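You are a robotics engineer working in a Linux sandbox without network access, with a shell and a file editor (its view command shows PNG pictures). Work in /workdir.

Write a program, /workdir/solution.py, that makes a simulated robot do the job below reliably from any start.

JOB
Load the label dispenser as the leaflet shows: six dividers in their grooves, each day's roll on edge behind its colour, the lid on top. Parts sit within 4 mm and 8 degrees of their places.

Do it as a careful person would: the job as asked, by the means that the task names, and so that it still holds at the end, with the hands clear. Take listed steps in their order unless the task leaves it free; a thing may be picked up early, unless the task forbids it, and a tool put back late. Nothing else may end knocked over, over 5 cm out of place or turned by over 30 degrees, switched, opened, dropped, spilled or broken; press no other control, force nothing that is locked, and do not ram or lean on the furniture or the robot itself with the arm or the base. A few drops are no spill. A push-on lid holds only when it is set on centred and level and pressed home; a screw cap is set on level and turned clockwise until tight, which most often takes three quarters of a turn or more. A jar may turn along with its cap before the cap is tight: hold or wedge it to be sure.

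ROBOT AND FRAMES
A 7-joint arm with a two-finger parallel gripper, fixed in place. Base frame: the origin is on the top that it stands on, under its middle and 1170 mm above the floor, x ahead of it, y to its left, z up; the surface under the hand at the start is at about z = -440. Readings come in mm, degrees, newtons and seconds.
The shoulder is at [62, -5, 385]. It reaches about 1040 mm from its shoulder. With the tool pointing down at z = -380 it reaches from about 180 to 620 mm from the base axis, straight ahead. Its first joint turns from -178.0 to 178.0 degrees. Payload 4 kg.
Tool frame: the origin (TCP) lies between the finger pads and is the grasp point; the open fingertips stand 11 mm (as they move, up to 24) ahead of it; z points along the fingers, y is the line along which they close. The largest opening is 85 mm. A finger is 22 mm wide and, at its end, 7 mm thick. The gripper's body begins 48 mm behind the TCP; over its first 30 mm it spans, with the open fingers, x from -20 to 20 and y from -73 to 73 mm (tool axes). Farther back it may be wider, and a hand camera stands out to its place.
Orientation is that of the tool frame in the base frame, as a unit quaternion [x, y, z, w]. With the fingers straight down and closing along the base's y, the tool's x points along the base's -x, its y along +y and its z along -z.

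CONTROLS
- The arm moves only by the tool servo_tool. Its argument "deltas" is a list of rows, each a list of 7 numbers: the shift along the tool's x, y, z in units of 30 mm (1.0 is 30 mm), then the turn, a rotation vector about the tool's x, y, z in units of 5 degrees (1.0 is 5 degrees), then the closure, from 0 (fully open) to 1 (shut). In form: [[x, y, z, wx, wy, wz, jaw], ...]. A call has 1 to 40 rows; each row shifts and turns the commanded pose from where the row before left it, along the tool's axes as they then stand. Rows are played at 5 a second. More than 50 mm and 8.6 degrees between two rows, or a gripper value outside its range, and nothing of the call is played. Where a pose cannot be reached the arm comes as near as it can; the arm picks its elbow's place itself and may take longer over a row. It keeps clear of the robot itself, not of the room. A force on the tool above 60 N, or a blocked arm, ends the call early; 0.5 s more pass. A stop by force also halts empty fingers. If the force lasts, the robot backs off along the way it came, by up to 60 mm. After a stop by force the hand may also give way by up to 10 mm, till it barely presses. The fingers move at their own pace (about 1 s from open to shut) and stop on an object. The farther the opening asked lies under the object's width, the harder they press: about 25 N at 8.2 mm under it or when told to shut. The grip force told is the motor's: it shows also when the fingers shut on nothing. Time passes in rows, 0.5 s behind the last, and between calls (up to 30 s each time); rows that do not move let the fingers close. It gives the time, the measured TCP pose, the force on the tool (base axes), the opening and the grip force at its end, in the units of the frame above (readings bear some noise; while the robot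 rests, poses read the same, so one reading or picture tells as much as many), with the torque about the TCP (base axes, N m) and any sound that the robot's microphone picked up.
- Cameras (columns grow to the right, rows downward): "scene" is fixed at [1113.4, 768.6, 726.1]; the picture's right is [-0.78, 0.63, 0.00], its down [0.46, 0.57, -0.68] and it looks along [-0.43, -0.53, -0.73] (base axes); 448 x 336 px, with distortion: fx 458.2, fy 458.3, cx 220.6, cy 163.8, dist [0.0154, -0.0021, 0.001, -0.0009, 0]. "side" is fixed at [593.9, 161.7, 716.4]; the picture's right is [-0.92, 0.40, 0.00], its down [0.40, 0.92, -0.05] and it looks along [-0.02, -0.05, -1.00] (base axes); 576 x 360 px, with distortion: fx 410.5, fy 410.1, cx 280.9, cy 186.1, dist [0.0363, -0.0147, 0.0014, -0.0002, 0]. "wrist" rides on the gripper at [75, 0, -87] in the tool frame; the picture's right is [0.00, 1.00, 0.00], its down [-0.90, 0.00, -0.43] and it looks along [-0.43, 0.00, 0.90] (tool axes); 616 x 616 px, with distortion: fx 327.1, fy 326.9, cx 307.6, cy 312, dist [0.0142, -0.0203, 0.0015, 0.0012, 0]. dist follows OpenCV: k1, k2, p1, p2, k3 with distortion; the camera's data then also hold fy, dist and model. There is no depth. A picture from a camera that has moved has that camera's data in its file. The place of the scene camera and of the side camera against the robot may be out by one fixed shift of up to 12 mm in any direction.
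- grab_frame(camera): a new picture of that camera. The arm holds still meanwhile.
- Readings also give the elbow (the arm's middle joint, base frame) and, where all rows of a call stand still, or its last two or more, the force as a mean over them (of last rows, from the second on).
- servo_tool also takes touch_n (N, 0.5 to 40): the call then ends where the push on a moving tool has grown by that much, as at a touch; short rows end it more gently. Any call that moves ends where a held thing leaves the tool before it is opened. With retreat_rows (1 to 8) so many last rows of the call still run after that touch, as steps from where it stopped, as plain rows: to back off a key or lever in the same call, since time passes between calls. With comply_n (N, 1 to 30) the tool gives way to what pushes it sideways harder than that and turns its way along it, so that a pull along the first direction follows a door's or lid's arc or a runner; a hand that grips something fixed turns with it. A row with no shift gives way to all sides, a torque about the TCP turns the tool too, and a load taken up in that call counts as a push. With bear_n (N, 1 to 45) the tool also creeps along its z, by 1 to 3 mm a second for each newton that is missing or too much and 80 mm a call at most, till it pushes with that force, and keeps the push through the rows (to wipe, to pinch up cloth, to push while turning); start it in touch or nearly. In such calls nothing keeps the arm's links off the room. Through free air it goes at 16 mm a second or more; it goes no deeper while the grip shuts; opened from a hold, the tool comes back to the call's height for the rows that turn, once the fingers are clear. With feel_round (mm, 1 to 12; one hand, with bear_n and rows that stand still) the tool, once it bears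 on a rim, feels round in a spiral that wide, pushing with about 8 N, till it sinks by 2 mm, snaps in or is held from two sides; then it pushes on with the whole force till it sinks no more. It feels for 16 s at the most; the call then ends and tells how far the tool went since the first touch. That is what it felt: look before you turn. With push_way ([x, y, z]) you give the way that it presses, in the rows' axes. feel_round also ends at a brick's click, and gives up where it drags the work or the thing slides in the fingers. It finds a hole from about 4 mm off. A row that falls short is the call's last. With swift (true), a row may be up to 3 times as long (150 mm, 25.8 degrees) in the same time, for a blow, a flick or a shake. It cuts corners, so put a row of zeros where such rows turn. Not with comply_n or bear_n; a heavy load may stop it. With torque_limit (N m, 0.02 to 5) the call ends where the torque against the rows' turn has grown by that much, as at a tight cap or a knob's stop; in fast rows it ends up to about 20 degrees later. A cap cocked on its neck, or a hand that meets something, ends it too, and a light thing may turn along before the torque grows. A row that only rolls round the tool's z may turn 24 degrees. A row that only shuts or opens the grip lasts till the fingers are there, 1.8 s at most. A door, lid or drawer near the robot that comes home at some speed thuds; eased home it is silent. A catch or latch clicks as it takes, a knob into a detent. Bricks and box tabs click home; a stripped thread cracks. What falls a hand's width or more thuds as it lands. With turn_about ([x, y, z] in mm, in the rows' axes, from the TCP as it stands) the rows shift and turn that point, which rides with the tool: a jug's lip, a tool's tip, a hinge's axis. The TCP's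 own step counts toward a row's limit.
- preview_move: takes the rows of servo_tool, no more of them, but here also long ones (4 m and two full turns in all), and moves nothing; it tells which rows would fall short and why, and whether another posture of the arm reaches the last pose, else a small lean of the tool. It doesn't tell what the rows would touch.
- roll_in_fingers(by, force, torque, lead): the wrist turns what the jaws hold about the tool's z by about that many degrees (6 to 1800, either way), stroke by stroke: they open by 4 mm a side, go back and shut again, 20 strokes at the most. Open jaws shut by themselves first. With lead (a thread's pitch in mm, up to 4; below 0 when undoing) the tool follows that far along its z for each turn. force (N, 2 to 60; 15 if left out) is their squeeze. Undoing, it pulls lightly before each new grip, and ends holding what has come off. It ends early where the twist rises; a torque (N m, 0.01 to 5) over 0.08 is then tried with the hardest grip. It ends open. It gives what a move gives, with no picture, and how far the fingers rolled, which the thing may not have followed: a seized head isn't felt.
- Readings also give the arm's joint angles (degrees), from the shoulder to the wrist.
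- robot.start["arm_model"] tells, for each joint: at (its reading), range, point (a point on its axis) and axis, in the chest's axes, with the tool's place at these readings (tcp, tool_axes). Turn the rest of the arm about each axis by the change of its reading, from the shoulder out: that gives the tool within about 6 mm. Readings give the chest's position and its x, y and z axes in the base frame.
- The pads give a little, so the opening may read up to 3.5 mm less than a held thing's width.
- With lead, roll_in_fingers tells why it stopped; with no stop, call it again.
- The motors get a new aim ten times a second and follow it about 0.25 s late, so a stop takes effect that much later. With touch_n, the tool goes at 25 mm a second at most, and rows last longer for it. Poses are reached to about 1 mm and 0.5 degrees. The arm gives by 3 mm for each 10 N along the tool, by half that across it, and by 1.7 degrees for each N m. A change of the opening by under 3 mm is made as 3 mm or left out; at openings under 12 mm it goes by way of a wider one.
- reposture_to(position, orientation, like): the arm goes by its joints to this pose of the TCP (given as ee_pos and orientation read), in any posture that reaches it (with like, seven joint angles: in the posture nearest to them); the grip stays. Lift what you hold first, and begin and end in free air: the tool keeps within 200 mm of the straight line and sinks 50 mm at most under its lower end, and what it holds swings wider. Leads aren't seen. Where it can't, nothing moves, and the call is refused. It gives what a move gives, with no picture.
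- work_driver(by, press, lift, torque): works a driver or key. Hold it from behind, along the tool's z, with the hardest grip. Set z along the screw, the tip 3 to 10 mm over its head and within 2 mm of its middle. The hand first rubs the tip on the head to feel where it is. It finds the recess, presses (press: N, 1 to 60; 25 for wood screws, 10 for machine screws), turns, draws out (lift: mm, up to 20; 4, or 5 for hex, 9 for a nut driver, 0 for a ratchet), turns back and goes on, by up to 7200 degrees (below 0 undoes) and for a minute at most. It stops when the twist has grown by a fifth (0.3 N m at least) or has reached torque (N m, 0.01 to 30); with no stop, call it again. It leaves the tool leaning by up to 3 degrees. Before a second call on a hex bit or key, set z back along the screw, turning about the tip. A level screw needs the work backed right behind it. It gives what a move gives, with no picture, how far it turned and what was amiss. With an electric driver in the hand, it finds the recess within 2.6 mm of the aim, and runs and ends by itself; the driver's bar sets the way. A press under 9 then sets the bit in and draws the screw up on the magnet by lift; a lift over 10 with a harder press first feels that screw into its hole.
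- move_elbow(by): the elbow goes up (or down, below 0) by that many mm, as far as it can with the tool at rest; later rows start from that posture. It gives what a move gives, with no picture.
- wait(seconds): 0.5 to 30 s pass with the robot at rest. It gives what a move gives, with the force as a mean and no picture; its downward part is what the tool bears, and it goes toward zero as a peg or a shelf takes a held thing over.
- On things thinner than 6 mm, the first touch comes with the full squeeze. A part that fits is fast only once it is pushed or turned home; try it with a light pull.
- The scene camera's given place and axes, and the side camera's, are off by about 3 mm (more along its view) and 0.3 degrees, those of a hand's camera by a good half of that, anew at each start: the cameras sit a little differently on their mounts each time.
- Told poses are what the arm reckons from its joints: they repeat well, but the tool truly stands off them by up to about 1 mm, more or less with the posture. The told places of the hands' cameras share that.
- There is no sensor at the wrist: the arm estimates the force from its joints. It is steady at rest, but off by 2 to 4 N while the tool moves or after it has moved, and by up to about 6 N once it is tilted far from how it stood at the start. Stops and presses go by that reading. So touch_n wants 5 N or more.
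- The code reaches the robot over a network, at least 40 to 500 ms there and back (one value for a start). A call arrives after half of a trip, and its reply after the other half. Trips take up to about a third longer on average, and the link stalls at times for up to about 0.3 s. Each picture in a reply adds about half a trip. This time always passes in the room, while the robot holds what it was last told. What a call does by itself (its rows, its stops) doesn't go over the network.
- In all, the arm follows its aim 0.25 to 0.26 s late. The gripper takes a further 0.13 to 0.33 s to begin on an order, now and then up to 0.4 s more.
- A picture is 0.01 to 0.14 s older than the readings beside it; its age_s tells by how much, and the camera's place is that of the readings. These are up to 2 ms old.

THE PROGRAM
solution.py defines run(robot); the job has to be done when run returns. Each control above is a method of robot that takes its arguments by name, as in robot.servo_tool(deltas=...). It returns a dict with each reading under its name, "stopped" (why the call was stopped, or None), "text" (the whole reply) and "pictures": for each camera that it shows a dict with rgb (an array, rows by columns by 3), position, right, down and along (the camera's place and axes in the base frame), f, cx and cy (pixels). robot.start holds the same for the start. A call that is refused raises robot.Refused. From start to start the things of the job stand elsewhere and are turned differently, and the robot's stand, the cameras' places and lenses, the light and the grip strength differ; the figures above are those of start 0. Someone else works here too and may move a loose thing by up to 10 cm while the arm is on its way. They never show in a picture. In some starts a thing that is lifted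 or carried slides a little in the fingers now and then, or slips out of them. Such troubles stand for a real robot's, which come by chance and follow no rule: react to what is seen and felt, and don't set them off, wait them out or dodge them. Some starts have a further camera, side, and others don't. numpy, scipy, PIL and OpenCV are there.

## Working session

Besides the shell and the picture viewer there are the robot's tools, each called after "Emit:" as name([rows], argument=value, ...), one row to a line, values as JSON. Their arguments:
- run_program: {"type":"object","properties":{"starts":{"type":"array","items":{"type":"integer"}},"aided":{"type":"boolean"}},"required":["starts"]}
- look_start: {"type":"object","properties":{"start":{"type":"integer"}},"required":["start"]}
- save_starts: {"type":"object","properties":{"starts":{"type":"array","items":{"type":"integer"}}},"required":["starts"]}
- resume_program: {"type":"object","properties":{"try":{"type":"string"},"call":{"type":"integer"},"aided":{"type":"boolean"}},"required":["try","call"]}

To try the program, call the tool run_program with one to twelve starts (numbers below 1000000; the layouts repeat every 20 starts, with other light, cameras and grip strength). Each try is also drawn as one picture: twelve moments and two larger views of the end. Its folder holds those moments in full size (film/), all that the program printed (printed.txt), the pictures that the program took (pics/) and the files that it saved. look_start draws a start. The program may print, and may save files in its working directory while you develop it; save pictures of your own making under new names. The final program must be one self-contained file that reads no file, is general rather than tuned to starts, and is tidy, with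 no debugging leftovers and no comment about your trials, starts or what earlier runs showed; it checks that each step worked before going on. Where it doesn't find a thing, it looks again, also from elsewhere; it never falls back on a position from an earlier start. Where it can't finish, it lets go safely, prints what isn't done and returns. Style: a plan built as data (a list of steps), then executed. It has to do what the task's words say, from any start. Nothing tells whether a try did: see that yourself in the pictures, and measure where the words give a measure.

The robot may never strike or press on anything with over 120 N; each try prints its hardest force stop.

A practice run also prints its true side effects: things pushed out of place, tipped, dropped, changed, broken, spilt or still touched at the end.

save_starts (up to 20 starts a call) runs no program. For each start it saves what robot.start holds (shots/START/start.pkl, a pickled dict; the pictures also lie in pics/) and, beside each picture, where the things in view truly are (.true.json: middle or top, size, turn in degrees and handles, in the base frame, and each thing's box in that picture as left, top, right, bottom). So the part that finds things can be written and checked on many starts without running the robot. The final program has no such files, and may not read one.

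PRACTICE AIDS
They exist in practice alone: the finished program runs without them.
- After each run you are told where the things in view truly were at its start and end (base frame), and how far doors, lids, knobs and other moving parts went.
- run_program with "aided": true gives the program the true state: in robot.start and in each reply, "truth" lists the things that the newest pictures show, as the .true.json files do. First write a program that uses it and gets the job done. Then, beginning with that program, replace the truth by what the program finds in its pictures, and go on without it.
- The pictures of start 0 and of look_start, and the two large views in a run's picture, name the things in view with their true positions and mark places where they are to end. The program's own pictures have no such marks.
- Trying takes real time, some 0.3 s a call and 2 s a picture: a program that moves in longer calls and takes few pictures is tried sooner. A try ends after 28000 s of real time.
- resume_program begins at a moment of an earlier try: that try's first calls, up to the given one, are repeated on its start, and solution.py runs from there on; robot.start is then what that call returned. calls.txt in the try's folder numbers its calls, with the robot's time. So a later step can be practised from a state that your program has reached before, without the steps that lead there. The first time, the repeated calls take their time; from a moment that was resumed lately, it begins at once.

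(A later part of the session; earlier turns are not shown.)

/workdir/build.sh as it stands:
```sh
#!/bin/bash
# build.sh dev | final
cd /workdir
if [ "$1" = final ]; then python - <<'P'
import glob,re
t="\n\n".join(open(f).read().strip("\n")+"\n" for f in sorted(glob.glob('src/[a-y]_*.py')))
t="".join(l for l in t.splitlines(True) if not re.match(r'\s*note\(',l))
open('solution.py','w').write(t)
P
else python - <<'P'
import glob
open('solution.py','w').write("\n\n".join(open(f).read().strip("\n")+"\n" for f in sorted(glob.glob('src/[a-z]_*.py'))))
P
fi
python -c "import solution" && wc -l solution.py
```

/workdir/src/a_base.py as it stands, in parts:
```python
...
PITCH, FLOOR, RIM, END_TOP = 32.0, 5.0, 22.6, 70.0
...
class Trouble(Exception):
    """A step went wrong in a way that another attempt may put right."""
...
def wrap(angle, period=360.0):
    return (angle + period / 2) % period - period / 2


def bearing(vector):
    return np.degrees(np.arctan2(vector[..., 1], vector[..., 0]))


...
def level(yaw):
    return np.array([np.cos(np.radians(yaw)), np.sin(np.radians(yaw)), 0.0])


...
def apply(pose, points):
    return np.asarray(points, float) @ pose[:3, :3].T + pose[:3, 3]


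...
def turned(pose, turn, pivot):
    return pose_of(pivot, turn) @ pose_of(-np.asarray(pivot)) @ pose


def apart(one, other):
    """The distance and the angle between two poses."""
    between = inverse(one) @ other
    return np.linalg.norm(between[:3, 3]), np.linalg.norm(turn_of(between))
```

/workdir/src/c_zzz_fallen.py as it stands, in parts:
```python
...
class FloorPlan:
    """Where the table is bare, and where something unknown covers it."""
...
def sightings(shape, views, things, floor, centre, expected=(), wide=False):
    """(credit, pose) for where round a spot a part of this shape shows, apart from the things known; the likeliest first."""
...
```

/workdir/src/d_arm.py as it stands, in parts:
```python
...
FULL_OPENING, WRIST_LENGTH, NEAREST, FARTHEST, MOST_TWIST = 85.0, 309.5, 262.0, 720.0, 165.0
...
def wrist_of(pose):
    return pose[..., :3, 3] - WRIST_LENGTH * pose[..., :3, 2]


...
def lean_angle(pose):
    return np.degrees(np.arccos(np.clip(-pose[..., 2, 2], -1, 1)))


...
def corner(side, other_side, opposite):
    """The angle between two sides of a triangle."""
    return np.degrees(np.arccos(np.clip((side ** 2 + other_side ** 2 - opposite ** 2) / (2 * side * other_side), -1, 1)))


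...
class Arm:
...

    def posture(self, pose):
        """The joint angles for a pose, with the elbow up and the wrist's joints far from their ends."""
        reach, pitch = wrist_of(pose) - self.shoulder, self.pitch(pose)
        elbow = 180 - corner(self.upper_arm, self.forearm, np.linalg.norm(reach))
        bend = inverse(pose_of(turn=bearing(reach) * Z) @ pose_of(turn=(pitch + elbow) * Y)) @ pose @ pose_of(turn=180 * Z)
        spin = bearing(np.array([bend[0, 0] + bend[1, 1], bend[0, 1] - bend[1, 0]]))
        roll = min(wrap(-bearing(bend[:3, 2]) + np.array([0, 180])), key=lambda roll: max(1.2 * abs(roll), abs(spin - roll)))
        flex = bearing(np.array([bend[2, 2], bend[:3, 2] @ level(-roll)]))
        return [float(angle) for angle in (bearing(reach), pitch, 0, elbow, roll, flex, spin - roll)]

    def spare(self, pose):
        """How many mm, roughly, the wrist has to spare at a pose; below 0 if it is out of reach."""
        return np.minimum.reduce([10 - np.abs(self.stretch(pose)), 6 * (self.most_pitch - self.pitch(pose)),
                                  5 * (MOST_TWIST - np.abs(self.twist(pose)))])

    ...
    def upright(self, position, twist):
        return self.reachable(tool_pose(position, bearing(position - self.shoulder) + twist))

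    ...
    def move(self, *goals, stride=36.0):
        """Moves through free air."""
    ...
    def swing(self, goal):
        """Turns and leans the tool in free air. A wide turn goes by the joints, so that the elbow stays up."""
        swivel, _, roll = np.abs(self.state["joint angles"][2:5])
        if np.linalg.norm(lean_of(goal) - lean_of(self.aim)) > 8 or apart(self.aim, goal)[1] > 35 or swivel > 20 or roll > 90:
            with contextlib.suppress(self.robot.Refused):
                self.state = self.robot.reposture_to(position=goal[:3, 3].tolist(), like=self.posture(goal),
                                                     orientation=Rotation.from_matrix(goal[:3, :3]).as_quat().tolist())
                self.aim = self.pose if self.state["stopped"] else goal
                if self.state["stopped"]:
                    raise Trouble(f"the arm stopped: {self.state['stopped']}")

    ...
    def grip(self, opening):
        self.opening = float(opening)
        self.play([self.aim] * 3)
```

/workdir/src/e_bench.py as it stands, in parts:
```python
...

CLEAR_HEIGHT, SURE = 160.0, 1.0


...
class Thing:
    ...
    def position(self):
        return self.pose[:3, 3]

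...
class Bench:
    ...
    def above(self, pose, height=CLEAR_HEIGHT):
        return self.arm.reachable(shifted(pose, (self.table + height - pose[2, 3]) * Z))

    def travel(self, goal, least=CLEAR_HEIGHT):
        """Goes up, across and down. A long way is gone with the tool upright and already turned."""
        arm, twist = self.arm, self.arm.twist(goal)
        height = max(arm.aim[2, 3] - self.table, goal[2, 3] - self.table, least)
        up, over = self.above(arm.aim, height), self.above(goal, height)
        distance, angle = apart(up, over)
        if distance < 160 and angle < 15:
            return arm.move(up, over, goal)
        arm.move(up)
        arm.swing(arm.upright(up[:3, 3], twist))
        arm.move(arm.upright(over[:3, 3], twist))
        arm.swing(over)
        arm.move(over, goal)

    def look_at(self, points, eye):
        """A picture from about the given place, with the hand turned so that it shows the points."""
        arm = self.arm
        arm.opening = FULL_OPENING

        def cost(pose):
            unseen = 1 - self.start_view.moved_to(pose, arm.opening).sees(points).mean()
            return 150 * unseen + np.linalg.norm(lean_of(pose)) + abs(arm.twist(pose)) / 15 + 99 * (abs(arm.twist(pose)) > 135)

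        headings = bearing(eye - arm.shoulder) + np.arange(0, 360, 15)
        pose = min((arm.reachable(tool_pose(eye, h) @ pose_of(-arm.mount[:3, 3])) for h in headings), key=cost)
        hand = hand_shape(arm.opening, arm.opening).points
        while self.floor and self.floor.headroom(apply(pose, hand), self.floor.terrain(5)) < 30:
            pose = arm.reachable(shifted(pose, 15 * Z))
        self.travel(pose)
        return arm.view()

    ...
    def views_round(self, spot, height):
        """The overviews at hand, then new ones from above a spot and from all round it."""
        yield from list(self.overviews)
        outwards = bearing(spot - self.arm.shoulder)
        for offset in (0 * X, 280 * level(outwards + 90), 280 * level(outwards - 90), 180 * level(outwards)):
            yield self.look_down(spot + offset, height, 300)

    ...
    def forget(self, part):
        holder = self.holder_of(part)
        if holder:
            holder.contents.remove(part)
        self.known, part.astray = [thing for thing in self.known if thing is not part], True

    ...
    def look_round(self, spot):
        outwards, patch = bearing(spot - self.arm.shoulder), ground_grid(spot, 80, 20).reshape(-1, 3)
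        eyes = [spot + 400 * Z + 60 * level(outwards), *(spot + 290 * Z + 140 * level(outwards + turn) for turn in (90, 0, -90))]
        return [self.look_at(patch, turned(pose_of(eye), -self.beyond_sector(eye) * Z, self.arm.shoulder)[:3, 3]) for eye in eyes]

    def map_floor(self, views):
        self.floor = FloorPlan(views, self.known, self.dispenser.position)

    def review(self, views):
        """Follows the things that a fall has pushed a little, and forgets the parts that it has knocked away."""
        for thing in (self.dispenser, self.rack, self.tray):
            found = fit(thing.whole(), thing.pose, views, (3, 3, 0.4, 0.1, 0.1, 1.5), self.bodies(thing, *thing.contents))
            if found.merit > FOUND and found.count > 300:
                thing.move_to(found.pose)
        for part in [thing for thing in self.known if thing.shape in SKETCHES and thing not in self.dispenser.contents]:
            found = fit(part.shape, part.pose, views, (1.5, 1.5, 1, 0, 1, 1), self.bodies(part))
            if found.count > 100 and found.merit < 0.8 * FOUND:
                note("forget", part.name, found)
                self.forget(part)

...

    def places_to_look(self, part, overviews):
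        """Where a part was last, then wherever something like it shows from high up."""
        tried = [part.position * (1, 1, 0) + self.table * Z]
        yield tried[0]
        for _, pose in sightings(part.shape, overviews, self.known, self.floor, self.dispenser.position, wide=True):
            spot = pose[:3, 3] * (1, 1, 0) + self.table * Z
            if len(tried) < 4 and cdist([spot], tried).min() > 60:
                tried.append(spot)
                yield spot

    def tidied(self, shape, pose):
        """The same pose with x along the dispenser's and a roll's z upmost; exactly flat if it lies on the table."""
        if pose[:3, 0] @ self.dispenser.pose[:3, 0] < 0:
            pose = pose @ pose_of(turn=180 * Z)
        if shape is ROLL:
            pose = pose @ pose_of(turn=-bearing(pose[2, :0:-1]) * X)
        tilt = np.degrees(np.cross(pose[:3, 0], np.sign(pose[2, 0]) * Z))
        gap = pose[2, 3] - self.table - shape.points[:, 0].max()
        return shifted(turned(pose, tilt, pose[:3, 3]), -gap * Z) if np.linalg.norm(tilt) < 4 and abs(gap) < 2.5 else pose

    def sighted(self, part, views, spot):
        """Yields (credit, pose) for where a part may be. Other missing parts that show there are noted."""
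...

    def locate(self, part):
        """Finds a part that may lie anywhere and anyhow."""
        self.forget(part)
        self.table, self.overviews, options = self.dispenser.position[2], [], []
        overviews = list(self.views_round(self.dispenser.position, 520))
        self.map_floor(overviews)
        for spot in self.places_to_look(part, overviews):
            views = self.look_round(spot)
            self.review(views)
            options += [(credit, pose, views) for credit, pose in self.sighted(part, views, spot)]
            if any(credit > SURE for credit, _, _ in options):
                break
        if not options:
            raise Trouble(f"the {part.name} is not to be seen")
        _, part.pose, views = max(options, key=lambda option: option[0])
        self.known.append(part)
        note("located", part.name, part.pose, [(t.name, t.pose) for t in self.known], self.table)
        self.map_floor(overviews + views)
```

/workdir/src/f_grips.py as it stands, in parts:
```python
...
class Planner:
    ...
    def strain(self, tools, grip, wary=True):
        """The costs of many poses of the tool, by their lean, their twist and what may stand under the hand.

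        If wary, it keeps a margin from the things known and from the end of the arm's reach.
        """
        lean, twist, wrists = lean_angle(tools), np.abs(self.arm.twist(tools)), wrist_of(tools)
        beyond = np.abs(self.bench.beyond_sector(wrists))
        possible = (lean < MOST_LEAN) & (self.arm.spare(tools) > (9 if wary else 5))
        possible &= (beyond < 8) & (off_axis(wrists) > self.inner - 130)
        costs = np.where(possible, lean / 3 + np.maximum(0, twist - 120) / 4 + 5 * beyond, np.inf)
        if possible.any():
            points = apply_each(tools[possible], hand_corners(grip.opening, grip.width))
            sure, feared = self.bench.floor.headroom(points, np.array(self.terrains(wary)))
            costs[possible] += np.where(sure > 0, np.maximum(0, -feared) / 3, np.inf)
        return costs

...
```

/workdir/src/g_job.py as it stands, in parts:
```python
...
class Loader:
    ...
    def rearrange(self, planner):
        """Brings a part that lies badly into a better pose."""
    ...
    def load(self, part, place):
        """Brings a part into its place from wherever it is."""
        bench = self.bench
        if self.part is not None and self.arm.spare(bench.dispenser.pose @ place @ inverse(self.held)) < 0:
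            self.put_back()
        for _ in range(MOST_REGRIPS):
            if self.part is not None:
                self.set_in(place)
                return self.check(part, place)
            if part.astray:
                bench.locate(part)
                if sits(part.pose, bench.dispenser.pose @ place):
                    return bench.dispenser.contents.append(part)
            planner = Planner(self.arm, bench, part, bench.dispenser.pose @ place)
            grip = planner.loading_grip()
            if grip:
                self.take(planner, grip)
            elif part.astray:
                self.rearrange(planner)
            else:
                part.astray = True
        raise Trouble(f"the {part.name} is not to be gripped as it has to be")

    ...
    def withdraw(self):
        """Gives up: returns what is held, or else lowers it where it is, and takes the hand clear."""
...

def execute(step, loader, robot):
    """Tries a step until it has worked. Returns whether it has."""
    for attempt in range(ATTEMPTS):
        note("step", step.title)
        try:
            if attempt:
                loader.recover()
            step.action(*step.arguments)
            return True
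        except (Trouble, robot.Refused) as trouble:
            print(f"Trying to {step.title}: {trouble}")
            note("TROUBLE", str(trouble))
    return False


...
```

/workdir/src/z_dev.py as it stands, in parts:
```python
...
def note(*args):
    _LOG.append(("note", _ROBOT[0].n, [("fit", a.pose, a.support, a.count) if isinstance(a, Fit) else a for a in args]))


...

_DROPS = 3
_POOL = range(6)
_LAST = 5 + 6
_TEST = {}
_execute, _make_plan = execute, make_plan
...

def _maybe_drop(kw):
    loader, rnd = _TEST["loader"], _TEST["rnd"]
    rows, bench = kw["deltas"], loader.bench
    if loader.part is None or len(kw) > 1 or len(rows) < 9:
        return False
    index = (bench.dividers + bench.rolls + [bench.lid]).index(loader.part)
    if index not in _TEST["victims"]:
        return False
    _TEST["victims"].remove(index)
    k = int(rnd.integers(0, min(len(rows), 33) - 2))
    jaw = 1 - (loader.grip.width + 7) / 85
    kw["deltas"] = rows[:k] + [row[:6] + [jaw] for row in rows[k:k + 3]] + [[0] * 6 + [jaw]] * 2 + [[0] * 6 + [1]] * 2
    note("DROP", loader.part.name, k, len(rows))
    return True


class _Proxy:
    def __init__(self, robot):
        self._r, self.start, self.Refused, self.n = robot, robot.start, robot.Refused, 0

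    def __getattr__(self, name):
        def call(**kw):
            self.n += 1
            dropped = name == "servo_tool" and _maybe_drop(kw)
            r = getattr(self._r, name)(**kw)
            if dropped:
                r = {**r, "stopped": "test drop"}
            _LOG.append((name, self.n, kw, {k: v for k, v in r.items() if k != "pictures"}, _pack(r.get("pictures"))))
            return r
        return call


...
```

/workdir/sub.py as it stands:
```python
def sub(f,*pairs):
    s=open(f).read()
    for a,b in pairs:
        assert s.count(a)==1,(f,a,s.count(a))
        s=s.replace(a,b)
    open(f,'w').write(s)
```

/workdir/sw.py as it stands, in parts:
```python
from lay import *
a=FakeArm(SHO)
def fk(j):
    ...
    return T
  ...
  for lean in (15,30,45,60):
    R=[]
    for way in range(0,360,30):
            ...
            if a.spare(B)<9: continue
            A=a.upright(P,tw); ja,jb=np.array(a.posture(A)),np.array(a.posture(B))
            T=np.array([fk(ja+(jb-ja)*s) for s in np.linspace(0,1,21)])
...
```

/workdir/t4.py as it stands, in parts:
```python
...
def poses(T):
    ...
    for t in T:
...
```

```bash
cd /workdir; cat >> sub.py <<'P'
def between(f,a,b,new):
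    s=open(f).read(); assert s.count(a)==1,(a,s.count(a)); i=s.index(a); j=s.index(b,i); open(f,'w').write(s[:i]+new+s[j:])
P
python - <<'P'
from sub import *
sub('src/d_arm.py',('''        roll = min(wrap(-bearing(bend[:3, 2]) + np.array([0, 180])), key=lambda roll: max(1.2 * abs(roll), abs(spin - roll)))
''','''        roll = wrap(-bearing(bend[:3, 2]), 180)
        if abs(spin - roll) > MOST_TWIST:
            roll = wrap(roll + 180)
'''),
('''    def posture(self, pose):
        """The joint angles for a pose, with the elbow up and the wrist's joints far from their ends."""''','''    def posture(self, pose):
        """The joint angles for a pose, with the elbow up and the wrist unwound."""'''))
between('src/e_bench.py','    def travel(','    def look_at','''    def travel(self, goal, least=None):
        """Goes up, across and down. A long way is gone with the tool upright and already turned."""
        arm, twist = self.arm, self.arm.twist(goal)
        tops = [apply(thing.pose, thing.shape.points)[:, 2].max() - self.table for thing in self.known]
        least = least or CLEAR_HEIGHT + max([END_TOP, *tops]) - END_TOP
        height = max(arm.aim[2, 3] - self.table, goal[2, 3] - self.table, least)
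        distance, angle = apart(self.above(arm.aim, height), self.above(goal, height))
        if distance < 160 and angle < 15:
            return arm.move(self.above(arm.aim, height), self.above(goal, height), goal)
        up, over = (self.above(pose, max(height, least + SAG * (lean_angle(pose) - 15))) for pose in (arm.aim, goal))
        arm.move(up)
        arm.swing(arm.upright(up[:3, 3], twist))
        arm.move(arm.upright(over[:3, 3], twist))
        arm.swing(over)
        arm.move(over, goal)

''')
sub('src/e_bench.py',('CLEAR_HEIGHT, SURE = 160.0, 1.0','''CLEAR_HEIGHT, SURE = 160.0, 1.0
SAG = 2.5  # The room left under the tool for each degree that it leans by the joints.'''))
between('src/e_bench.py','    def places_to_look','    def tidied','''    def places_to_look(self, part, overviews):
        """Where a part was last, then wherever something like it shows from high up."""
        tried = [part.position * (1, 1, 0) + self.table * Z]
        yield tried[0]
        for _, pose in sightings(part.shape, overviews(), self.known, self.floor, self.dispenser.position, wide=True):
            spot = pose[:3, 3] * (1, 1, 0) + self.table * Z
            if len(tried) < 4 and cdist([spot], tried).min() > 60:
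                tried.append(spot)
                yield spot

''')
s=open('src/e_bench.py').read(); i=s.index('    def locate(')
open('src/e_bench.py','w').write(s[:i]+'''    def locate(self, part, remap):
        """Finds a part that may lie anywhere and anyhow. remap: whether to map the table anew, too."""
        self.forget(part)
        self.table, self.overviews, options = self.dispenser.position[2], [], []
        overviews = functools.cache(lambda: list(self.views_round(self.dispenser.position, 520)))
        if remap:
            self.floor = FloorPlan(overviews(), self.known, self.dispenser.position)
        for spot in self.places_to_look(part, overviews):
            views = self.look_round(spot)
            self.review(views)
            options += [(credit, pose, views) for credit, pose in self.sighted(part, views, spot)]
            if any(credit > SURE for credit, _, _ in options):
                break
        if not options:
            raise Trouble(f"the {part.name} is not to be seen")
        _, part.pose, views = max(options, key=lambda option: option[0])
        self.known.append(part)
        note("located", part.name, part.pose, [(t.name, t.pose) for t in self.known], self.table)
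        if remap:
            self.floor = FloorPlan(overviews() + views, self.known, self.dispenser.position)
''')
between('src/e_bench.py','    def map_floor','    def review','')
sub('src/g_job.py',('''        bench = self.bench
        if self.part is not None and''','''        bench, remap = self.bench, True
        if self.part is not None and'''),
('bench.locate(part)\n','bench.locate(part, remap)\n'),
('''                self.rearrange(planner)
''','''                self.rearrange(planner)
                remap = False
'''))
s=open('src/z_dev.py').read()
i=s.index('def _maybe_drop'); j=s.index('class _Proxy')
s=s[:i]+'''def _maybe_drop(kw):
    loader, rnd = _TEST["loader"], _TEST["rnd"]
    rows, bench = kw["deltas"], loader.bench
    if loader.part is None or len(kw) > 1:
        return False
    index = (bench.dividers + bench.rolls + [bench.lid]).index(loader.part)
    if index not in _TEST["victims"]:
        return False
    k = _TEST.setdefault(index, int(rnd.integers(*_WHEN)))
    _TEST[index] -= len(rows)
    if k >= min(len(rows), 33):
        return False
    k = max(k, 0)
    _TEST["victims"].remove(index)
    jaw = min(1, 1 - (loader.grip.width + 7) / 85)
    kw["deltas"] = rows[:k] + [row[:6] + [jaw] for row in rows[k:k + 3]] + [[0] * 6 + [jaw]] * 2 + [[0] * 6 + [1]] * 2
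    note("DROP", loader.part.name, k, len(rows))
    return True


'''+s[j:]
s=s.replace('_DROPS = 3\n','_DROPS = 2\n_WHEN = (12, 26)\n_CAP = 330\n').replace('_POOL = range(6)','_POOL = range(3)').replace('_LAST = 5 + 6','_LAST = 5 + 3')
s=s.replace('''def execute(step, loader, robot):
    if not _execute(step, loader, robot):
        if not _DROPS:
            return False
        print("FAILED", step.title)
        loader.withdraw()
        loader.part = None
    return True
''','''def execute(step, loader, robot):
    _TEST["limit"] = robot.n + _CAP
    return _execute(step, loader, robot)
''').replace('''            self.n += 1
''','''            self.n += 1
            if self.n > _TEST.get("limit", 999):
                raise RuntimeError("call cap")
''')
open('src/z_dev.py','w').write(s)
P
./build.sh dev; python sw.py
```

```text
2099 solution.py
disp 15 60 sink med/max 3.0 8.0 aside 7.0 180.0
disp 30 35 sink med/max 13.0 20.0 aside 39.0 175.0
disp 45 25 sink med/max 35.0 39.0 aside 64.0 139.0
disp 60 25 sink med/max 54.0 58.0 aside 84.0 166.0
rack 15 35 sink med/max 3.0 7.0 aside 9.0 219.0
rack 30 25 sink med/max 11.0 22.0 aside 28.0 171.0
rack 45 25 sink med/max 33.0 42.0 aside 92.0 188.0
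rack 60 15 sink med/max 50.0 61.0 aside 109.0 147.0
cdisp 15 45 sink med/max 2.0 3.0 aside 7.0 150.0
cdisp 30 35 sink med/max 8.0 10.0 aside 16.0 222.0
cdisp 45 45 sink med/max 16.0 36.0 aside 44.0 269.0
cdisp 60 45 sink med/max 24.0 65.0 aside 57.0 309.0
crack 15 60 sink med/max 2.0 3.0 aside 4.0 246.0
crack 30 60 sink med/max 9.0 16.0 aside 15.0 282.0
crack 45 60 sink med/max 19.0 44.0 aside 29.0 318.0
crack 60 40 sink med/max 31.0 73.0 aside 82.0 352.0
```

```bash
cd /workdir; python - <<'P'
from sub import *
between('src/d_arm.py','    def posture(','    def spare','''    def postures(self, poses):
        """The joint angles for many poses, with the elbow up and the wrist unwound."""
        reach, pitch = wrist_of(poses) - self.shoulder, self.pitch(poses)
        elbow = 180 - corner(self.upper_arm, self.forearm, np.linalg.norm(reach, axis=1))
        forearm = Rotation.from_euler("ZY", np.column_stack([bearing(reach), pitch + elbow]), degrees=True).as_matrix()
        bend = forearm.transpose(0, 2, 1) @ poses[:, :3, :3] * (-1, -1, 1)
        spin = np.degrees(np.arctan2(bend[:, 0, 1] - bend[:, 1, 0], bend[:, 0, 0] + bend[:, 1, 1]))
        roll = wrap(-bearing(bend[..., 2]), 180)
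        roll = np.where(np.abs(spin - roll) > MOST_TWIST, wrap(roll + 180), roll)
        flex = np.degrees(np.arctan2((bend[..., 2] * level(-roll)).sum(1), bend[:, 2, 2]))
        return np.column_stack([bearing(reach), pitch, 0 * pitch, elbow, roll, flex, spin - roll])

''')
sub('src/d_arm.py',('like=self.posture(goal),','like=self.postures(goal[None])[0].tolist(),'))
sub('src/a_base.py',('np.array([np.cos(np.radians(yaw)), np.sin(np.radians(yaw)), 0.0])','np.stack([np.cos(np.radians(yaw)), np.sin(np.radians(yaw)), np.zeros_like(yaw)], -1)'))
sub('src/f_grips.py',('''            costs[possible] += np.where(sure > 0, np.maximum''','''            unwound = np.abs(self.arm.postures(tools[possible])[:, 4]) < 125
            costs[possible] += np.where(unwound & (sure > 0), np.maximum'''))
P
sed -i 's/np.array(a.posture(A)),np.array(a.posture(B))/a.postures(A[None])[0],a.postures(B[None])[0]\n            if abs(jb[4])>125: continue/' sw.py; python sw.py; ./build.sh dev
```

```text
disp 15 54 sink med/max 4.0 8.0 aside 7.0 54.0
disp 30 31 sink med/max 13.0 20.0 aside 39.0 105.0
disp 45 23 sink med/max 35.0 39.0 aside 64.0 130.0
disp 60 23 sink med/max 54.0 58.0 aside 84.0 166.0
rack 15 29 sink med/max 3.0 7.0 aside 9.0 21.0
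rack 30 25 sink med/max 11.0 22.0 aside 28.0 171.0
rack 45 23 sink med/max 33.0 42.0 aside 92.0 188.0
rack 60 13 sink med/max 50.0 61.0 aside 109.0 109.0
cdisp 15 39 sink med/max 2.0 3.0 aside 7.0 13.0
cdisp 30 29 sink med/max 9.0 10.0 aside 16.0 27.0
cdisp 45 39 sink med/max 16.0 36.0 aside 23.0 118.0
cdisp 60 39 sink med/max 24.0 65.0 aside 29.0 133.0
crack 15 52 sink med/max 2.0 3.0 aside 3.0 10.0
crack 30 54 sink med/max 9.0 16.0 aside 8.0 117.0
crack 45 56 sink med/max 19.0 44.0 aside 23.0 188.0
crack 60 32 sink med/max 33.0 73.0 aside 62.0 198.0
2100 solution.py
```

Emit:
run_program(starts=[5,6], aided=true)

```text
start 5: the program ran to its end; ended at 890 s after 354 calls; force stops 0; side effects: none; picture: runs/023_start5/film.png
truly, at the start (base frame, mm): label dispenser middle [597.0, 56.0, -405.0], turned 94.0 degrees; divider middle [517.0, 240.0, -404.0], turned 74.0 degrees; divider middle [525.0, 271.0, -404.0], turned 74.0 degrees; divider middle [534.0, 303.0, -404.0], turned 74.0 degrees; divider middle [543.0, 335.0, -404.0], turned 74.0 degrees; divider middle [552.0, 367.0, -404.0], turned 74.0 degrees; divider middle [561.0, 399.0, -404.0], turned 74.0 degrees; monday label roll middle [547.0, -125.0, -406.0], turned -3.0 degrees; tuesday label roll middle [541.0, -236.0, -406.0], turned -3.0 degrees; wednesday label roll middle [458.0, -148.0, -406.0], turned -3.0 degrees; thursday label roll middle [631.0, -213.0, -406.0], turned -3.0 degrees; friday label roll middle [544.0, -180.0, -406.0], turned -3.0 degrees; saturday label roll middle [455.0, -204.0, -406.0], turned -3.0 degrees; sunday label roll middle [634.0, -157.0, -406.0], turned -3.0 degrees; dispenser lid middle [477.0, 52.0, -422.0], turned 91.0 degrees
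truly, at the end (base frame, mm): label dispenser middle [597.0, 56.0, -405.0], turned 94.0 degrees; divider middle [532.0, 289.0, -372.0], turned -106.0 degrees; divider middle [526.0, 272.0, -404.0], turned 74.0 degrees; divider middle [536.0, 304.0, -404.0], turned 74.0 degrees; divider middle [544.0, 336.0, -404.0], turned 74.0 degrees; divider middle [553.0, 368.0, -404.0], turned 74.0 degrees; divider middle [562.0, 400.0, -404.0], turned 74.0 degrees; monday label roll middle [547.0, -125.0, -406.0], turned -3.0 degrees; tuesday label roll middle [541.0, -236.0, -406.0], turned -3.0 degrees; wednesday label roll middle [458.0, -148.0, -406.0], turned -3.0 degrees; thursday label roll middle [631.0, -213.0, -406.0], turned -3.0 degrees; friday label roll middle [544.0, -180.0, -406.0], turned -3.0 degrees; saturday label roll middle [455.0, -204.0, -406.0], turned -3.0 degrees; sunday label roll middle [634.0, -157.0, -406.0], turned -3.0 degrees; dispenser lid middle [477.0, 52.0, -422.0], turned 91.0 degrees
Trying to stand divider 1 in its groove: the arm stopped: test drop
Trying to stand divider 1 in its groove: the fingers missed the divider
Trying to stand divider 1 in its groove: the fingers missed the divider
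Trying to stand divider 1 in its groove: the fingers missed the divider
Trying to stand divider 1 in its groove: the fingers missed the divider
 for eye in eyes]
            ~~~~~~~~~~~~^^^^^^^^^^^^^^^^^^^^^^^^^^^^^^^^^^^^^^^^^^^^^^^^^^^^^^^^^^^^^^^^^^^^^^^^^^^^^^^^^^^^^
  File "solution.py", line 1140, in look_at
    self.travel(pose)
    ~~~~~~~~~~~^^^^^^
  File "solution.py", line 1120, in travel
    arm.move(up)
    ~~~~~~~~^^^^
  File "solution.py", line 1028, in move
    stopped = self.play(poses + poses[-1:])
  File "solution.py", line 1017, in play
    self.state = self.robot.servo_tool(deltas=rows_through(part, self.opening), **options)
                 ~~~~~~~~~~~~~~~~~~~~~^^^^^^^^^^^^^^^^^^^^^^^^^^^^^^^^^^^^^^^^^^^^^^^^^^^^
  File "solution.py", line 2079, in call
    raise RuntimeError("call cap")
RuntimeError: call cap

start 6: the program ran to its end; ended at 902 s after 357 calls; force stops 0; side effects: none; picture: runs/023_start6/film.png
truly, at the start (base frame, mm): label dispenser middle [609.0, 65.0, -405.0], turned 92.0 degrees; divider middle [499.0, 262.0, -404.0], turned 75.0 degrees; divider middle [508.0, 294.0, -404.0], turned 75.0 degrees; divider middle [516.0, 326.0, -404.0], turned 75.0 degrees; divider middle [525.0, 357.0, -404.0], turned 75.0 degrees; divider middle [534.0, 389.0, -404.0], turned 75.0 degrees; divider middle [543.0, 421.0, -404.0], turned 75.0 degrees; monday label roll middle [560.0, -104.0, -406.0], turned 2.0 degrees; tuesday label roll middle [565.0, -216.0, -406.0], turned 2.0 degrees; wednesday label roll middle [474.0, -135.0, -406.0], turned 2.0 degrees; thursday label roll middle [652.0, -184.0, -406.0], turned 2.0 degrees; friday label roll middle [563.0, -160.0, -406.0], turned 2.0 degrees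; saturday label roll middle [476.0, -191.0, -406.0], turned 2.0 degrees; sunday label roll middle [649.0, -128.0, -406.0], turned 2.0 degrees; dispenser lid middle [468.0, 84.0, -422.0], turned 91.0 degrees
truly, at the end (base frame, mm): label dispenser middle [609.0, 65.0, -405.0], turned 92.0 degrees; divider middle [519.0, 310.0, -372.0], turned 52.0 degrees; divider middle [508.0, 294.0, -404.0], turned 75.0 degrees; divider middle [517.0, 326.0, -404.0], turned 75.0 degrees; divider middle [525.0, 358.0, -404.0], turned 75.0 degrees; divider middle [534.0, 390.0, -404.0], turned 75.0 degrees; divider middle [543.0, 422.0, -404.0], turned 75.0 degrees; monday label roll middle [560.0, -104.0, -406.0], turned 2.0 degrees; tuesday label roll middle [565.0, -216.0, -406.0], turned 2.0 degrees; wednesday label roll middle [474.0, -135.0, -406.0], turned 2.0 degrees; thursday label roll middle [652.0, -184.0, -406.0], turned 2.0 degrees; friday label roll middle [563.0, -160.0, -406.0], turned 2.0 degrees; saturday label roll middle [476.0, -191.0, -406.0], turned 2.0 degrees; sunday label roll middle [649.0, -128.0, -406.0], turned 2.0 degrees; dispenser lid middle [467.0, 82.0, -422.0], turned 92.0 degrees; roll cradle middle [563.0, -160.0, -435.0], turned 92.0 degrees
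Trying to stand divider 1 in its groove: the arm stopped: test drop
Trying to stand divider 1 in its groove: the arm stopped: stopped in row 5: the held thing left the tool; the commanded pose is now the measured one
Trying to stand divider 1 in its groove: the fingers missed the divider
Trying to stand divider 1 in its groove: the fingers missed the divider
Trying to stand divider 1 in its groove: the fingers missed the divider
lution.py", line 1343, in locate
    views = self.look_round(spot)
  File "solution.py", line 1279, in look_round
    return [self.look_at(patch, turned(pose_of(eye), -self.beyond_sector(eye) * Z, self.arm.shoulder)[:3, 3]) for eye in eyes]
            ~~~~~~~~~~~~^^^^^^^^^^^^^^^^^^^^^^^^^^^^^^^^^^^^^^^^^^^^^^^^^^^^^^^^^^^^^^^^^^^^^^^^^^^^^^^^^^^^^
  File "solution.py", line 1141, in look_at
    return arm.view()
           ~~~~~~~~^^
  File "solution.py", line 943, in view
    picture = self.robot.grab_frame(camera=camera)["pictures"][camera]
              ~~~~~~~~~~~~~~~~~~~~~^^^^^^^^^^^^^^^
  File "solution.py", line 2079, in call
    raise RuntimeError("call cap")
RuntimeError: call cap
```

```bash
cd /workdir; ls; ls runs 2>/dev/null | tail; python rc.py 023/5 | cut -c1-220 | head -90
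```

```text
bf.py
bl.py
build.sh
cases.py
dr.py
dv.py
ev.py
ev2.py
ev3.py
fing.py
fl.py
geo.py
geo2.py
jt.py
lay.py
lg.py
m2.py
mask.py
mc.py
mot.py
nm.py
old
pics
pl.py
pl2.py
po.py
q1.py
q10.py
q11.py
q12.py
q13.py
q2.py
q3.py
q4.py
q5.py
q6.py
q7.py
q8.py
q9.py
rc.py
reach.py
runs
shots
show.py
solution.py
src
st.py
start0
sub.py
sw.py
t1.py
t2.py
t3.py
t4.py
t5.py
t6.py
t7.py
t8.py
t9.py
tools.py
v
019_start5
020_start3
021_start3
021_start4
021_start5
021_start6
022_start31
022_start5
023_start5
023_start6
38   DROP divider 2 3
69 located divider [605, 10, -416] n[-0.01, 0.01, -1.0] up0.02 credit 1.23 err [1, 1, -1]
75   transfer c255 n0 w75 [608, 3, -401] lean14>-67 hd-65 -> [531, 289, -374] n[-0.0, -0.0, -1.0] up0.00 [533, 296, -359] lean15>74 hd74
75   down 0.68
78   gripped 74.80
85   loose 0.68 [3.5, 0.3, 2.0, 1.2, -1.6, -1.5]
87   set down [-0.4, -0.2, 1.5, -0.0, -0.2, 0.1]
102   forget divider <0.29 n659 [525.7, 273.5, -403.3, 74.4]>
102   forget divider <0.27 n615 [534.7, 304.7, -405.1, 74.7]>
146 located divider [560, -24, -411] n[1.0, 0.07, -0.03] up-1.00 credit 0.77 err [-37, -80, -6]
152   transfer c240 n0 w3 [559, 3, -372] lean34>-88 hd94 -> [548, 352, -338] n[0.96, -0.27, 0.0] up-0.00 [538, 314, -313] lean60>74 hd74
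152   down 0.63
153   gripped 0.00
155 TROUBLE the fingers missed the divider
217 located divider [537, 313, -401] n[0.26, 0.92, -0.28] up-0.96 credit 0.77 err [2, 9, 3]
223   transfer c460 n0 w75 [535, 307, -397] lean29>71 hd-105 -> [549, 352, -374] n[0.0, 0.0, -1.0] up0.00 [548, 350, -367] lean45>74 hd74
223   down 1.36
224   gripped 77.60
226 TROUBLE the fingers missed the divider
272 located divider [536, 312, -402] n[0.26, 0.92, -0.29] up-0.96 credit 1.24 err [-1, 8, 2]
278   transfer c488 n0 w75 [535, 307, -398] lean28>73 hd75 -> [548, 352, -373] n[0.0, 0.0, -1.0] up0.00 [548, 350, -366] lean45>74 hd-106
278   down 0.30
279   gripped 77.30
281 TROUBLE the fingers missed the divider
327 located divider [536, 312, -402] n[0.23, 0.93, -0.3] up-0.96 credit 1.29 err [-1, 8, 2]
333   transfer c520 n0 w75 [535, 306, -398] lean28>77 hd75 -> [548, 352, -373] n[0.0, 0.0, -1.0] up0.00 [548, 350, -367] lean45>74 hd-106
333   down 0.81
334   gripped 78.10
336 TROUBLE the fingers missed the divider
```

```bash
cd /workdir; wc -l src/*; cat src/a_base.py src/b_shapes.py
```

```text
   101 src/a_base.py
   178 src/b_shapes.py
   200 src/c_view.py
    35 src/c_z_held.py
   145 src/c_zz_find.py
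   215 src/c_zzz_fallen.py
   173 src/d_arm.py
   297 src/e_bench.py
   310 src/f_grips.py
   337 src/g_job.py
    93 src/z_dev.py
  2084 total
"""Loads the day label dispenser: six dividers, seven rolls, the lid.

Lengths are in mm and angles in degrees. A pose is a 4 x 4 matrix. Every part is found by
matching a model of its edges to the pictures, and is looked at again before it is taken,
while it is held, and after it has been let go.
"""
import contextlib
import copy
import functools
import itertools
from dataclasses import dataclass, field, replace

import cv2
import numpy as np
from scipy.ndimage import binary_opening, distance_transform_edt, maximum_filter
from scipy.optimize import linear_sum_assignment
from scipy.spatial.distance import cdist
from scipy.spatial.transform import Rotation

X, Y, Z = np.eye(3)

# The dispenser. Its x runs from Monday to Sunday, its y from the colour strip to the back.
PITCH, FLOOR, RIM, END_TOP = 32.0, 5.0, 22.6, 70.0
DIVIDER_WIDTH, DIVIDER_HEIGHT = 75.0, 60.0
ROLL_RADIUS, ROLL_WIDTH, CORE_RADIUS = 27.5, 25.0, 19.0
LID_SKIRT, LID_TOP, HANDLE_TOP = 10.0, 13.5, 36.0
PLATE = 6.0
DAY_COLOURS = {
    "Monday": (50, 115, 210), "Tuesday": (240, 215, 30), "Wednesday": (230, 55, 50),
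    "Thursday": (150, 85, 45), "Friday": (65, 180, 85), "Saturday": (245, 145, 45),
    "Sunday": (45, 40, 40),
}
DAYS = list(DAY_COLOURS)


class Trouble(Exception):
    """A step went wrong in a way that another attempt may put right."""


# ---------------------------------------------------------------------------- poses

def unit(vector):
    return vector / np.linalg.norm(vector, axis=-1, keepdims=True)


def wrap(angle, period=360.0):
    return (angle + period / 2) % period - period / 2


def bearing(vector):
    return np.degrees(np.arctan2(vector[..., 1], vector[..., 0]))


def off_axis(point):
    """How far a point is from the axis of the robot's base."""
    return np.hypot(point[..., 0], point[..., 1])


def level(yaw):
    return np.stack([np.cos(np.radians(yaw)), np.sin(np.radians(yaw)), np.zeros_like(yaw)], -1)


def pose_of(position=(0, 0, 0), turn=(0, 0, 0)):
    """A pose from a position and a rotation vector or matrix."""
    pose = np.eye(4)
    turn = np.asarray(turn, float)
    pose[:3, :3] = turn if turn.ndim == 2 else Rotation.from_rotvec(turn, degrees=True).as_matrix()
    pose[:3, 3] = position
    return pose


def turn_of(pose):
    return Rotation.from_matrix(pose[:3, :3]).as_rotvec(degrees=True)


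def inverse(pose):
    return pose_of(-pose[:3, :3].T @ pose[:3, 3], pose[:3, :3].T)


def apply(pose, points):
    return np.asarray(points, float) @ pose[:3, :3].T + pose[:3, 3]


def apply_each(poses, points):
    return points @ poses[:, :3, :3].transpose(0, 2, 1) + poses[:, None, :3, 3]


def shifted(pose, by):
    return pose_of(by) @ pose


def turned(pose, turn, pivot):
    return pose_of(pivot, turn) @ pose_of(-np.asarray(pivot)) @ pose


def apart(one, other):
    """The distance and the angle between two poses."""
    between = inverse(one) @ other
    return np.linalg.norm(between[:3, 3]), np.linalg.norm(turn_of(between))


# ---------------------------------------------------------------------------- models

@dataclass(eq=False)
class Shape:
    """Points on a thing's edges, and convex solids that hide what lies behind them.

    A point with a surface normal lies on a rounded side: it is an edge only on the outline.
    """
    points: np.ndarray
    tangents: np.ndarray
    weights: np.ndarray
    normals: np.ndarray
    solids: list

    def radius(self):
        return np.linalg.norm(self.points, axis=1).max()


def make_shape(edges, solids, spacing=3.0):
    """edges holds (start, end, weight) or (start, end, weight, surface normal)."""
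    samples = []
    for start, end, weight, *normal in edges:
        start, run = np.asarray(start, float), np.subtract(end, start)
        count = max(1, round(np.linalg.norm(run) / spacing))
        samples += [(start + run * (k + 0.5) / count, unit(run), weight, normal[0] if normal else 0 * X)
                    for k in range(count)]
    return Shape(*(np.array(column, float) for column in zip(*samples)), solids)


def block(corner, opposite, margin=0.3):
    return np.eye(3), np.minimum(corner, opposite) + margin, np.maximum(corner, opposite) - margin


def chain(points, weight=1.0):
    return [(a, b, weight) for a, b in zip(points, points[1:])]


def rectangle(x, y, half_x, half_y, z, weight=1.0):
    corners = [(-1, -1), (1, -1), (1, 1), (-1, 1), (-1, -1)]
    return chain([(x + i * half_x, y + j * half_y, z) for i, j in corners], weight)


def upright(angle):
    return np.roll(level(angle), 1)


def circle(x, radius, weight=1.0):
    return chain([x * X + radius * upright(a) for a in np.linspace(0, 360, 49)], weight)


def dispenser_shape():
    edges, solids = [], [block((-111, -41.5, 0), (111, 41.5, FLOOR))]
    for side in (-1, 1):
        edges += [((side * x, -40, END_TOP), (side * x, 40, END_TOP), 2) for x in (111, 113.6)]
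        edges += [((-111, side * y, RIM), (111, side * y, RIM), 1) for y in (38.4, 41.5)]
        edges += [((side * 112.3, y, RIM), (side * 112.3, y, END_TOP), 0.5) for y in (-42, 42)]
        edges += [((side * 111, -30, FLOOR), (side * 111, 30, FLOOR), 0.5)]
        solids += [block((side * 111, -41.8, 0), (side * 113.6, 41.8, END_TOP)),
                   block((-111, side * 38.4, 0), (111, side * 41.5, RIM))]
        for x in PITCH * np.arange(-3, 4):
            edges += [((x - 10, side * y, 8.2), (x + 10, side * y, 8.2), 0.5) for y in (15.1, 17.9)]
            edges += [((x + dx, side * 15.1, 8.2), (x + dx, side * 17.9, 8.2), 3) for dx in (-10.8, 10.8)]
        for x, dx in itertools.product(PITCH * np.arange(-2.5, 3), (-3.2, 3.2)):
            edges += [((x + dx, side * 32.8, RIM), (x + dx, side * 38.2, RIM), 1)]
    return make_shape(edges, solids)


def divider_corner(side, up):
    """The centre and the radius of one of a divider's corners."""
    radius = 8.0 if up > 0 else 0.5
    return np.array([0, side * (DIVIDER_WIDTH / 2 - radius), up * (DIVIDER_HEIGHT / 2 - radius)]), radius


def divider_shape():
    """Its x is its normal and its origin its middle."""
    outline, edges = [], []
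    for quarter, corner in enumerate([(1, 1), (-1, 1), (-1, -1), (1, -1)]):
        centre, radius = divider_corner(*corner)
        outline += [centre + radius * upright(90 * quarter + a) for a in ((0, 30, 60, 90) if radius > 1 else (45,))]
        for normal in (upright(90 * quarter + a) for a in range(5, 90, 10)):
            edges.append((centre + radius * normal - X, centre + radius * normal + X, 8, normal))
    edges += [edge for x in (-1.5, 1.5) for edge in chain([p + x * X for p in outline + outline[:1]])]
    normals = np.array([X, Y, Z, unit(Z + Y), unit(Z - Y)])
    extents = np.array([p + x * X for p in outline for x in (-1.5, 1.5)]) @ normals.T
    return make_shape(edges, [(normals, extents.min(0) + 0.25, extents.max(0) - 0.25)], 2.5)


def roll_shape():
    """Its x is its axis and its origin its middle."""
    edges = [(ROLL_RADIUS * n - 11 * X, ROLL_RADIUS * n + 11 * X, 1, n) for n in map(upright, range(0, 360, 10))]
    for side in (-1, 1):
        edges += circle(side * 12.5, ROLL_RADIUS, 0.6) + circle(side * 11.0, ROLL_RADIUS + 0.2)
        edges += circle(side * 12.9, CORE_RADIUS, 1.5)
    normals = np.array([X] + [upright(a) for a in range(0, 180, 15)])
    half = np.array([ROLL_WIDTH / 2 - 0.2] + [ROLL_RADIUS - 0.4] * 12)
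    return make_shape(edges, [(normals, -half, half)], 4.0)


def lid_shape():
    """Its x is its length and its origin the middle of its lower rim."""
    edges = rectangle(0, 0, 118.3, 45.7, LID_TOP) + rectangle(0, 0, 118.5, 46, 0, 0.4)
    edges += rectangle(0, 0, 29.5, 6.2, HANDLE_TOP - 0.8) + rectangle(0, 0, 29.5, 7, LID_TOP + 1.2)
    return make_shape(edges, [block((-118.3, -45.7, 0), (118.3, 45.7, LID_TOP)),
                              block((-29.5, -6.2, 0), (29.5, 6.2, HANDLE_TOP - 0.8))], 4.0)


def holder_shape(half_x, half_y, slots, ribs):
    """A plate with ribs (y, half length, half width, top) at each slot. Its origin lies under its middle."""
    edges = rectangle(0, 0, half_x, half_y, PLATE, 2)
    for slot, (y, half_length, half_width, top) in itertools.product(slots, ribs):
        edges += rectangle(slot[0, 3], slot[1, 3] + y, half_length, half_width, top, 0.5)
    return make_shape(edges, [block((-half_x, -half_y, 0), (half_x, half_y, PLATE))])


def joined(members):
    """One shape out of several (shape, pose) pairs."""
    columns = [(apply(pose, shape.points), shape.tangents @ pose[:3, :3].T, shape.weights, shape.normals @ pose[:3, :3].T)
               for shape, pose in members]
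    solids = []
    for shape, pose in members:
        for normals, low, high in shape.solids:
            normals = normals @ pose[:3, :3].T
            solids.append((normals, low + normals @ pose[:3, 3], high + normals @ pose[:3, 3]))
    return Shape(*map(np.concatenate, zip(*columns)), solids)


def fingertip(opening):
    """How far the fingertips stand ahead of the TCP."""
    return 24.2 - 57 * (1 - np.sqrt(1 - (opening / 114 - 0.087) ** 2))


def hand_solids(opening):
    tip, gap = fingertip(opening), opening / 2
    solids = [block((-17, -42, -170), (17, 42, -49))]
    for side in (-1, 1):
        solids += [block((-12.3, side * (gap - 0.8), tip + 1.2), (12.3, side * (gap + 8.5), tip - 39)),
                   block((-10, side * gap, tip - 9), (10, side * (gap + 15), tip - 39)),
                   block((-21, side * (0.6 * gap + 2), tip - 50), (21, side * (gap + 22), -100)),
                   block((-20, side * (gap + 2), tip - 33), (20, side * (gap + 17), -100)),
                   block((-15, side * (gap + 2), tip - 41), (15, side * 85, -100))]
    return solids


@functools.lru_cache
def hand_shape(opening, closing_to):
    """The fingers on their way between two openings, the gripper, its camera and the wrist, as boxes."""
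    tip, gap = fingertip(opening), opening / 2
    boxes = [((-20, -38, -48), (20, 38, -80)), ((-43, -43, -80), (43, 43, -135)), ((30, -48, -79), (100, 48, -125)),
             ((-50, -50, -135), (50, 50, -230)), ((-80, -80, -230), (80, 80, -380))]
    for side, (near, far) in itertools.product((-1, 1), [(0, 10), (10, 20), (20, 33), (33, 50), (50, 65), (65, 105)]):
        half, inner, outer = 11 if far <= 33 else 20, closing_to / 2 * (far <= 50), min(gap + 0.8 + 0.62 * far, 73)
        boxes.append(((-half, side * inner, tip - near), (half, side * outer, tip - far)))
    edges = [(a, b, 1) for box in boxes for a, b in itertools.combinations(itertools.product(*zip(*box)), 2)
             if np.count_nonzero(np.subtract(a, b)) == 1]
    near_tips = make_shape([edge for edge in edges if edge[0][2] > tip - 32], [], 2.5)
    rest = make_shape([edge for edge in edges if edge[0][2] <= tip - 32], [block(a, b - 8 * Z, 0) for a, b in boxes], 14)
    return joined([(near_tips, np.eye(4)), (rest, np.eye(4))])


@functools.lru_cache
def hand_corners(opening, closing_to):
    """A few of the hand's points that stand for all of it, the outermost first."""
    points = hand_shape(opening, closing_to).points
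    chosen, distance = [], np.linalg.norm(points, axis=1)
    weight = 1 / (45 + np.abs(points[:, 2]))
    for _ in range(160):
        chosen.append(points[np.argmax(distance * weight)])
        distance = np.minimum(distance, np.linalg.norm(points - chosen[-1], axis=1))
    return np.array(chosen)


DISPENSER, DIVIDER, ROLL, LID = dispenser_shape(), divider_shape(), roll_shape(), lid_shape()
RACK_SLOTS = [pose_of((33 * x, 0, PLATE + DIVIDER_HEIGHT / 2)) for x in np.arange(-2.5, 3)]
TRAY_SLOTS = [pose_of((28 * x, 88 * y, PLATE + ROLL_RADIUS))
              for y in (-1, 0, 1) for x in range(abs(y) - 2, 3, 2)]
RACK = holder_shape(94.5, 45, RACK_SLOTS, [(0, 4, 22.5, 17)])
TRAY = holder_shape(75.5, 115.3, TRAY_SLOTS, [(y, 13.5, 1.5, 10) for y in (-16.5, 16.5)])
```

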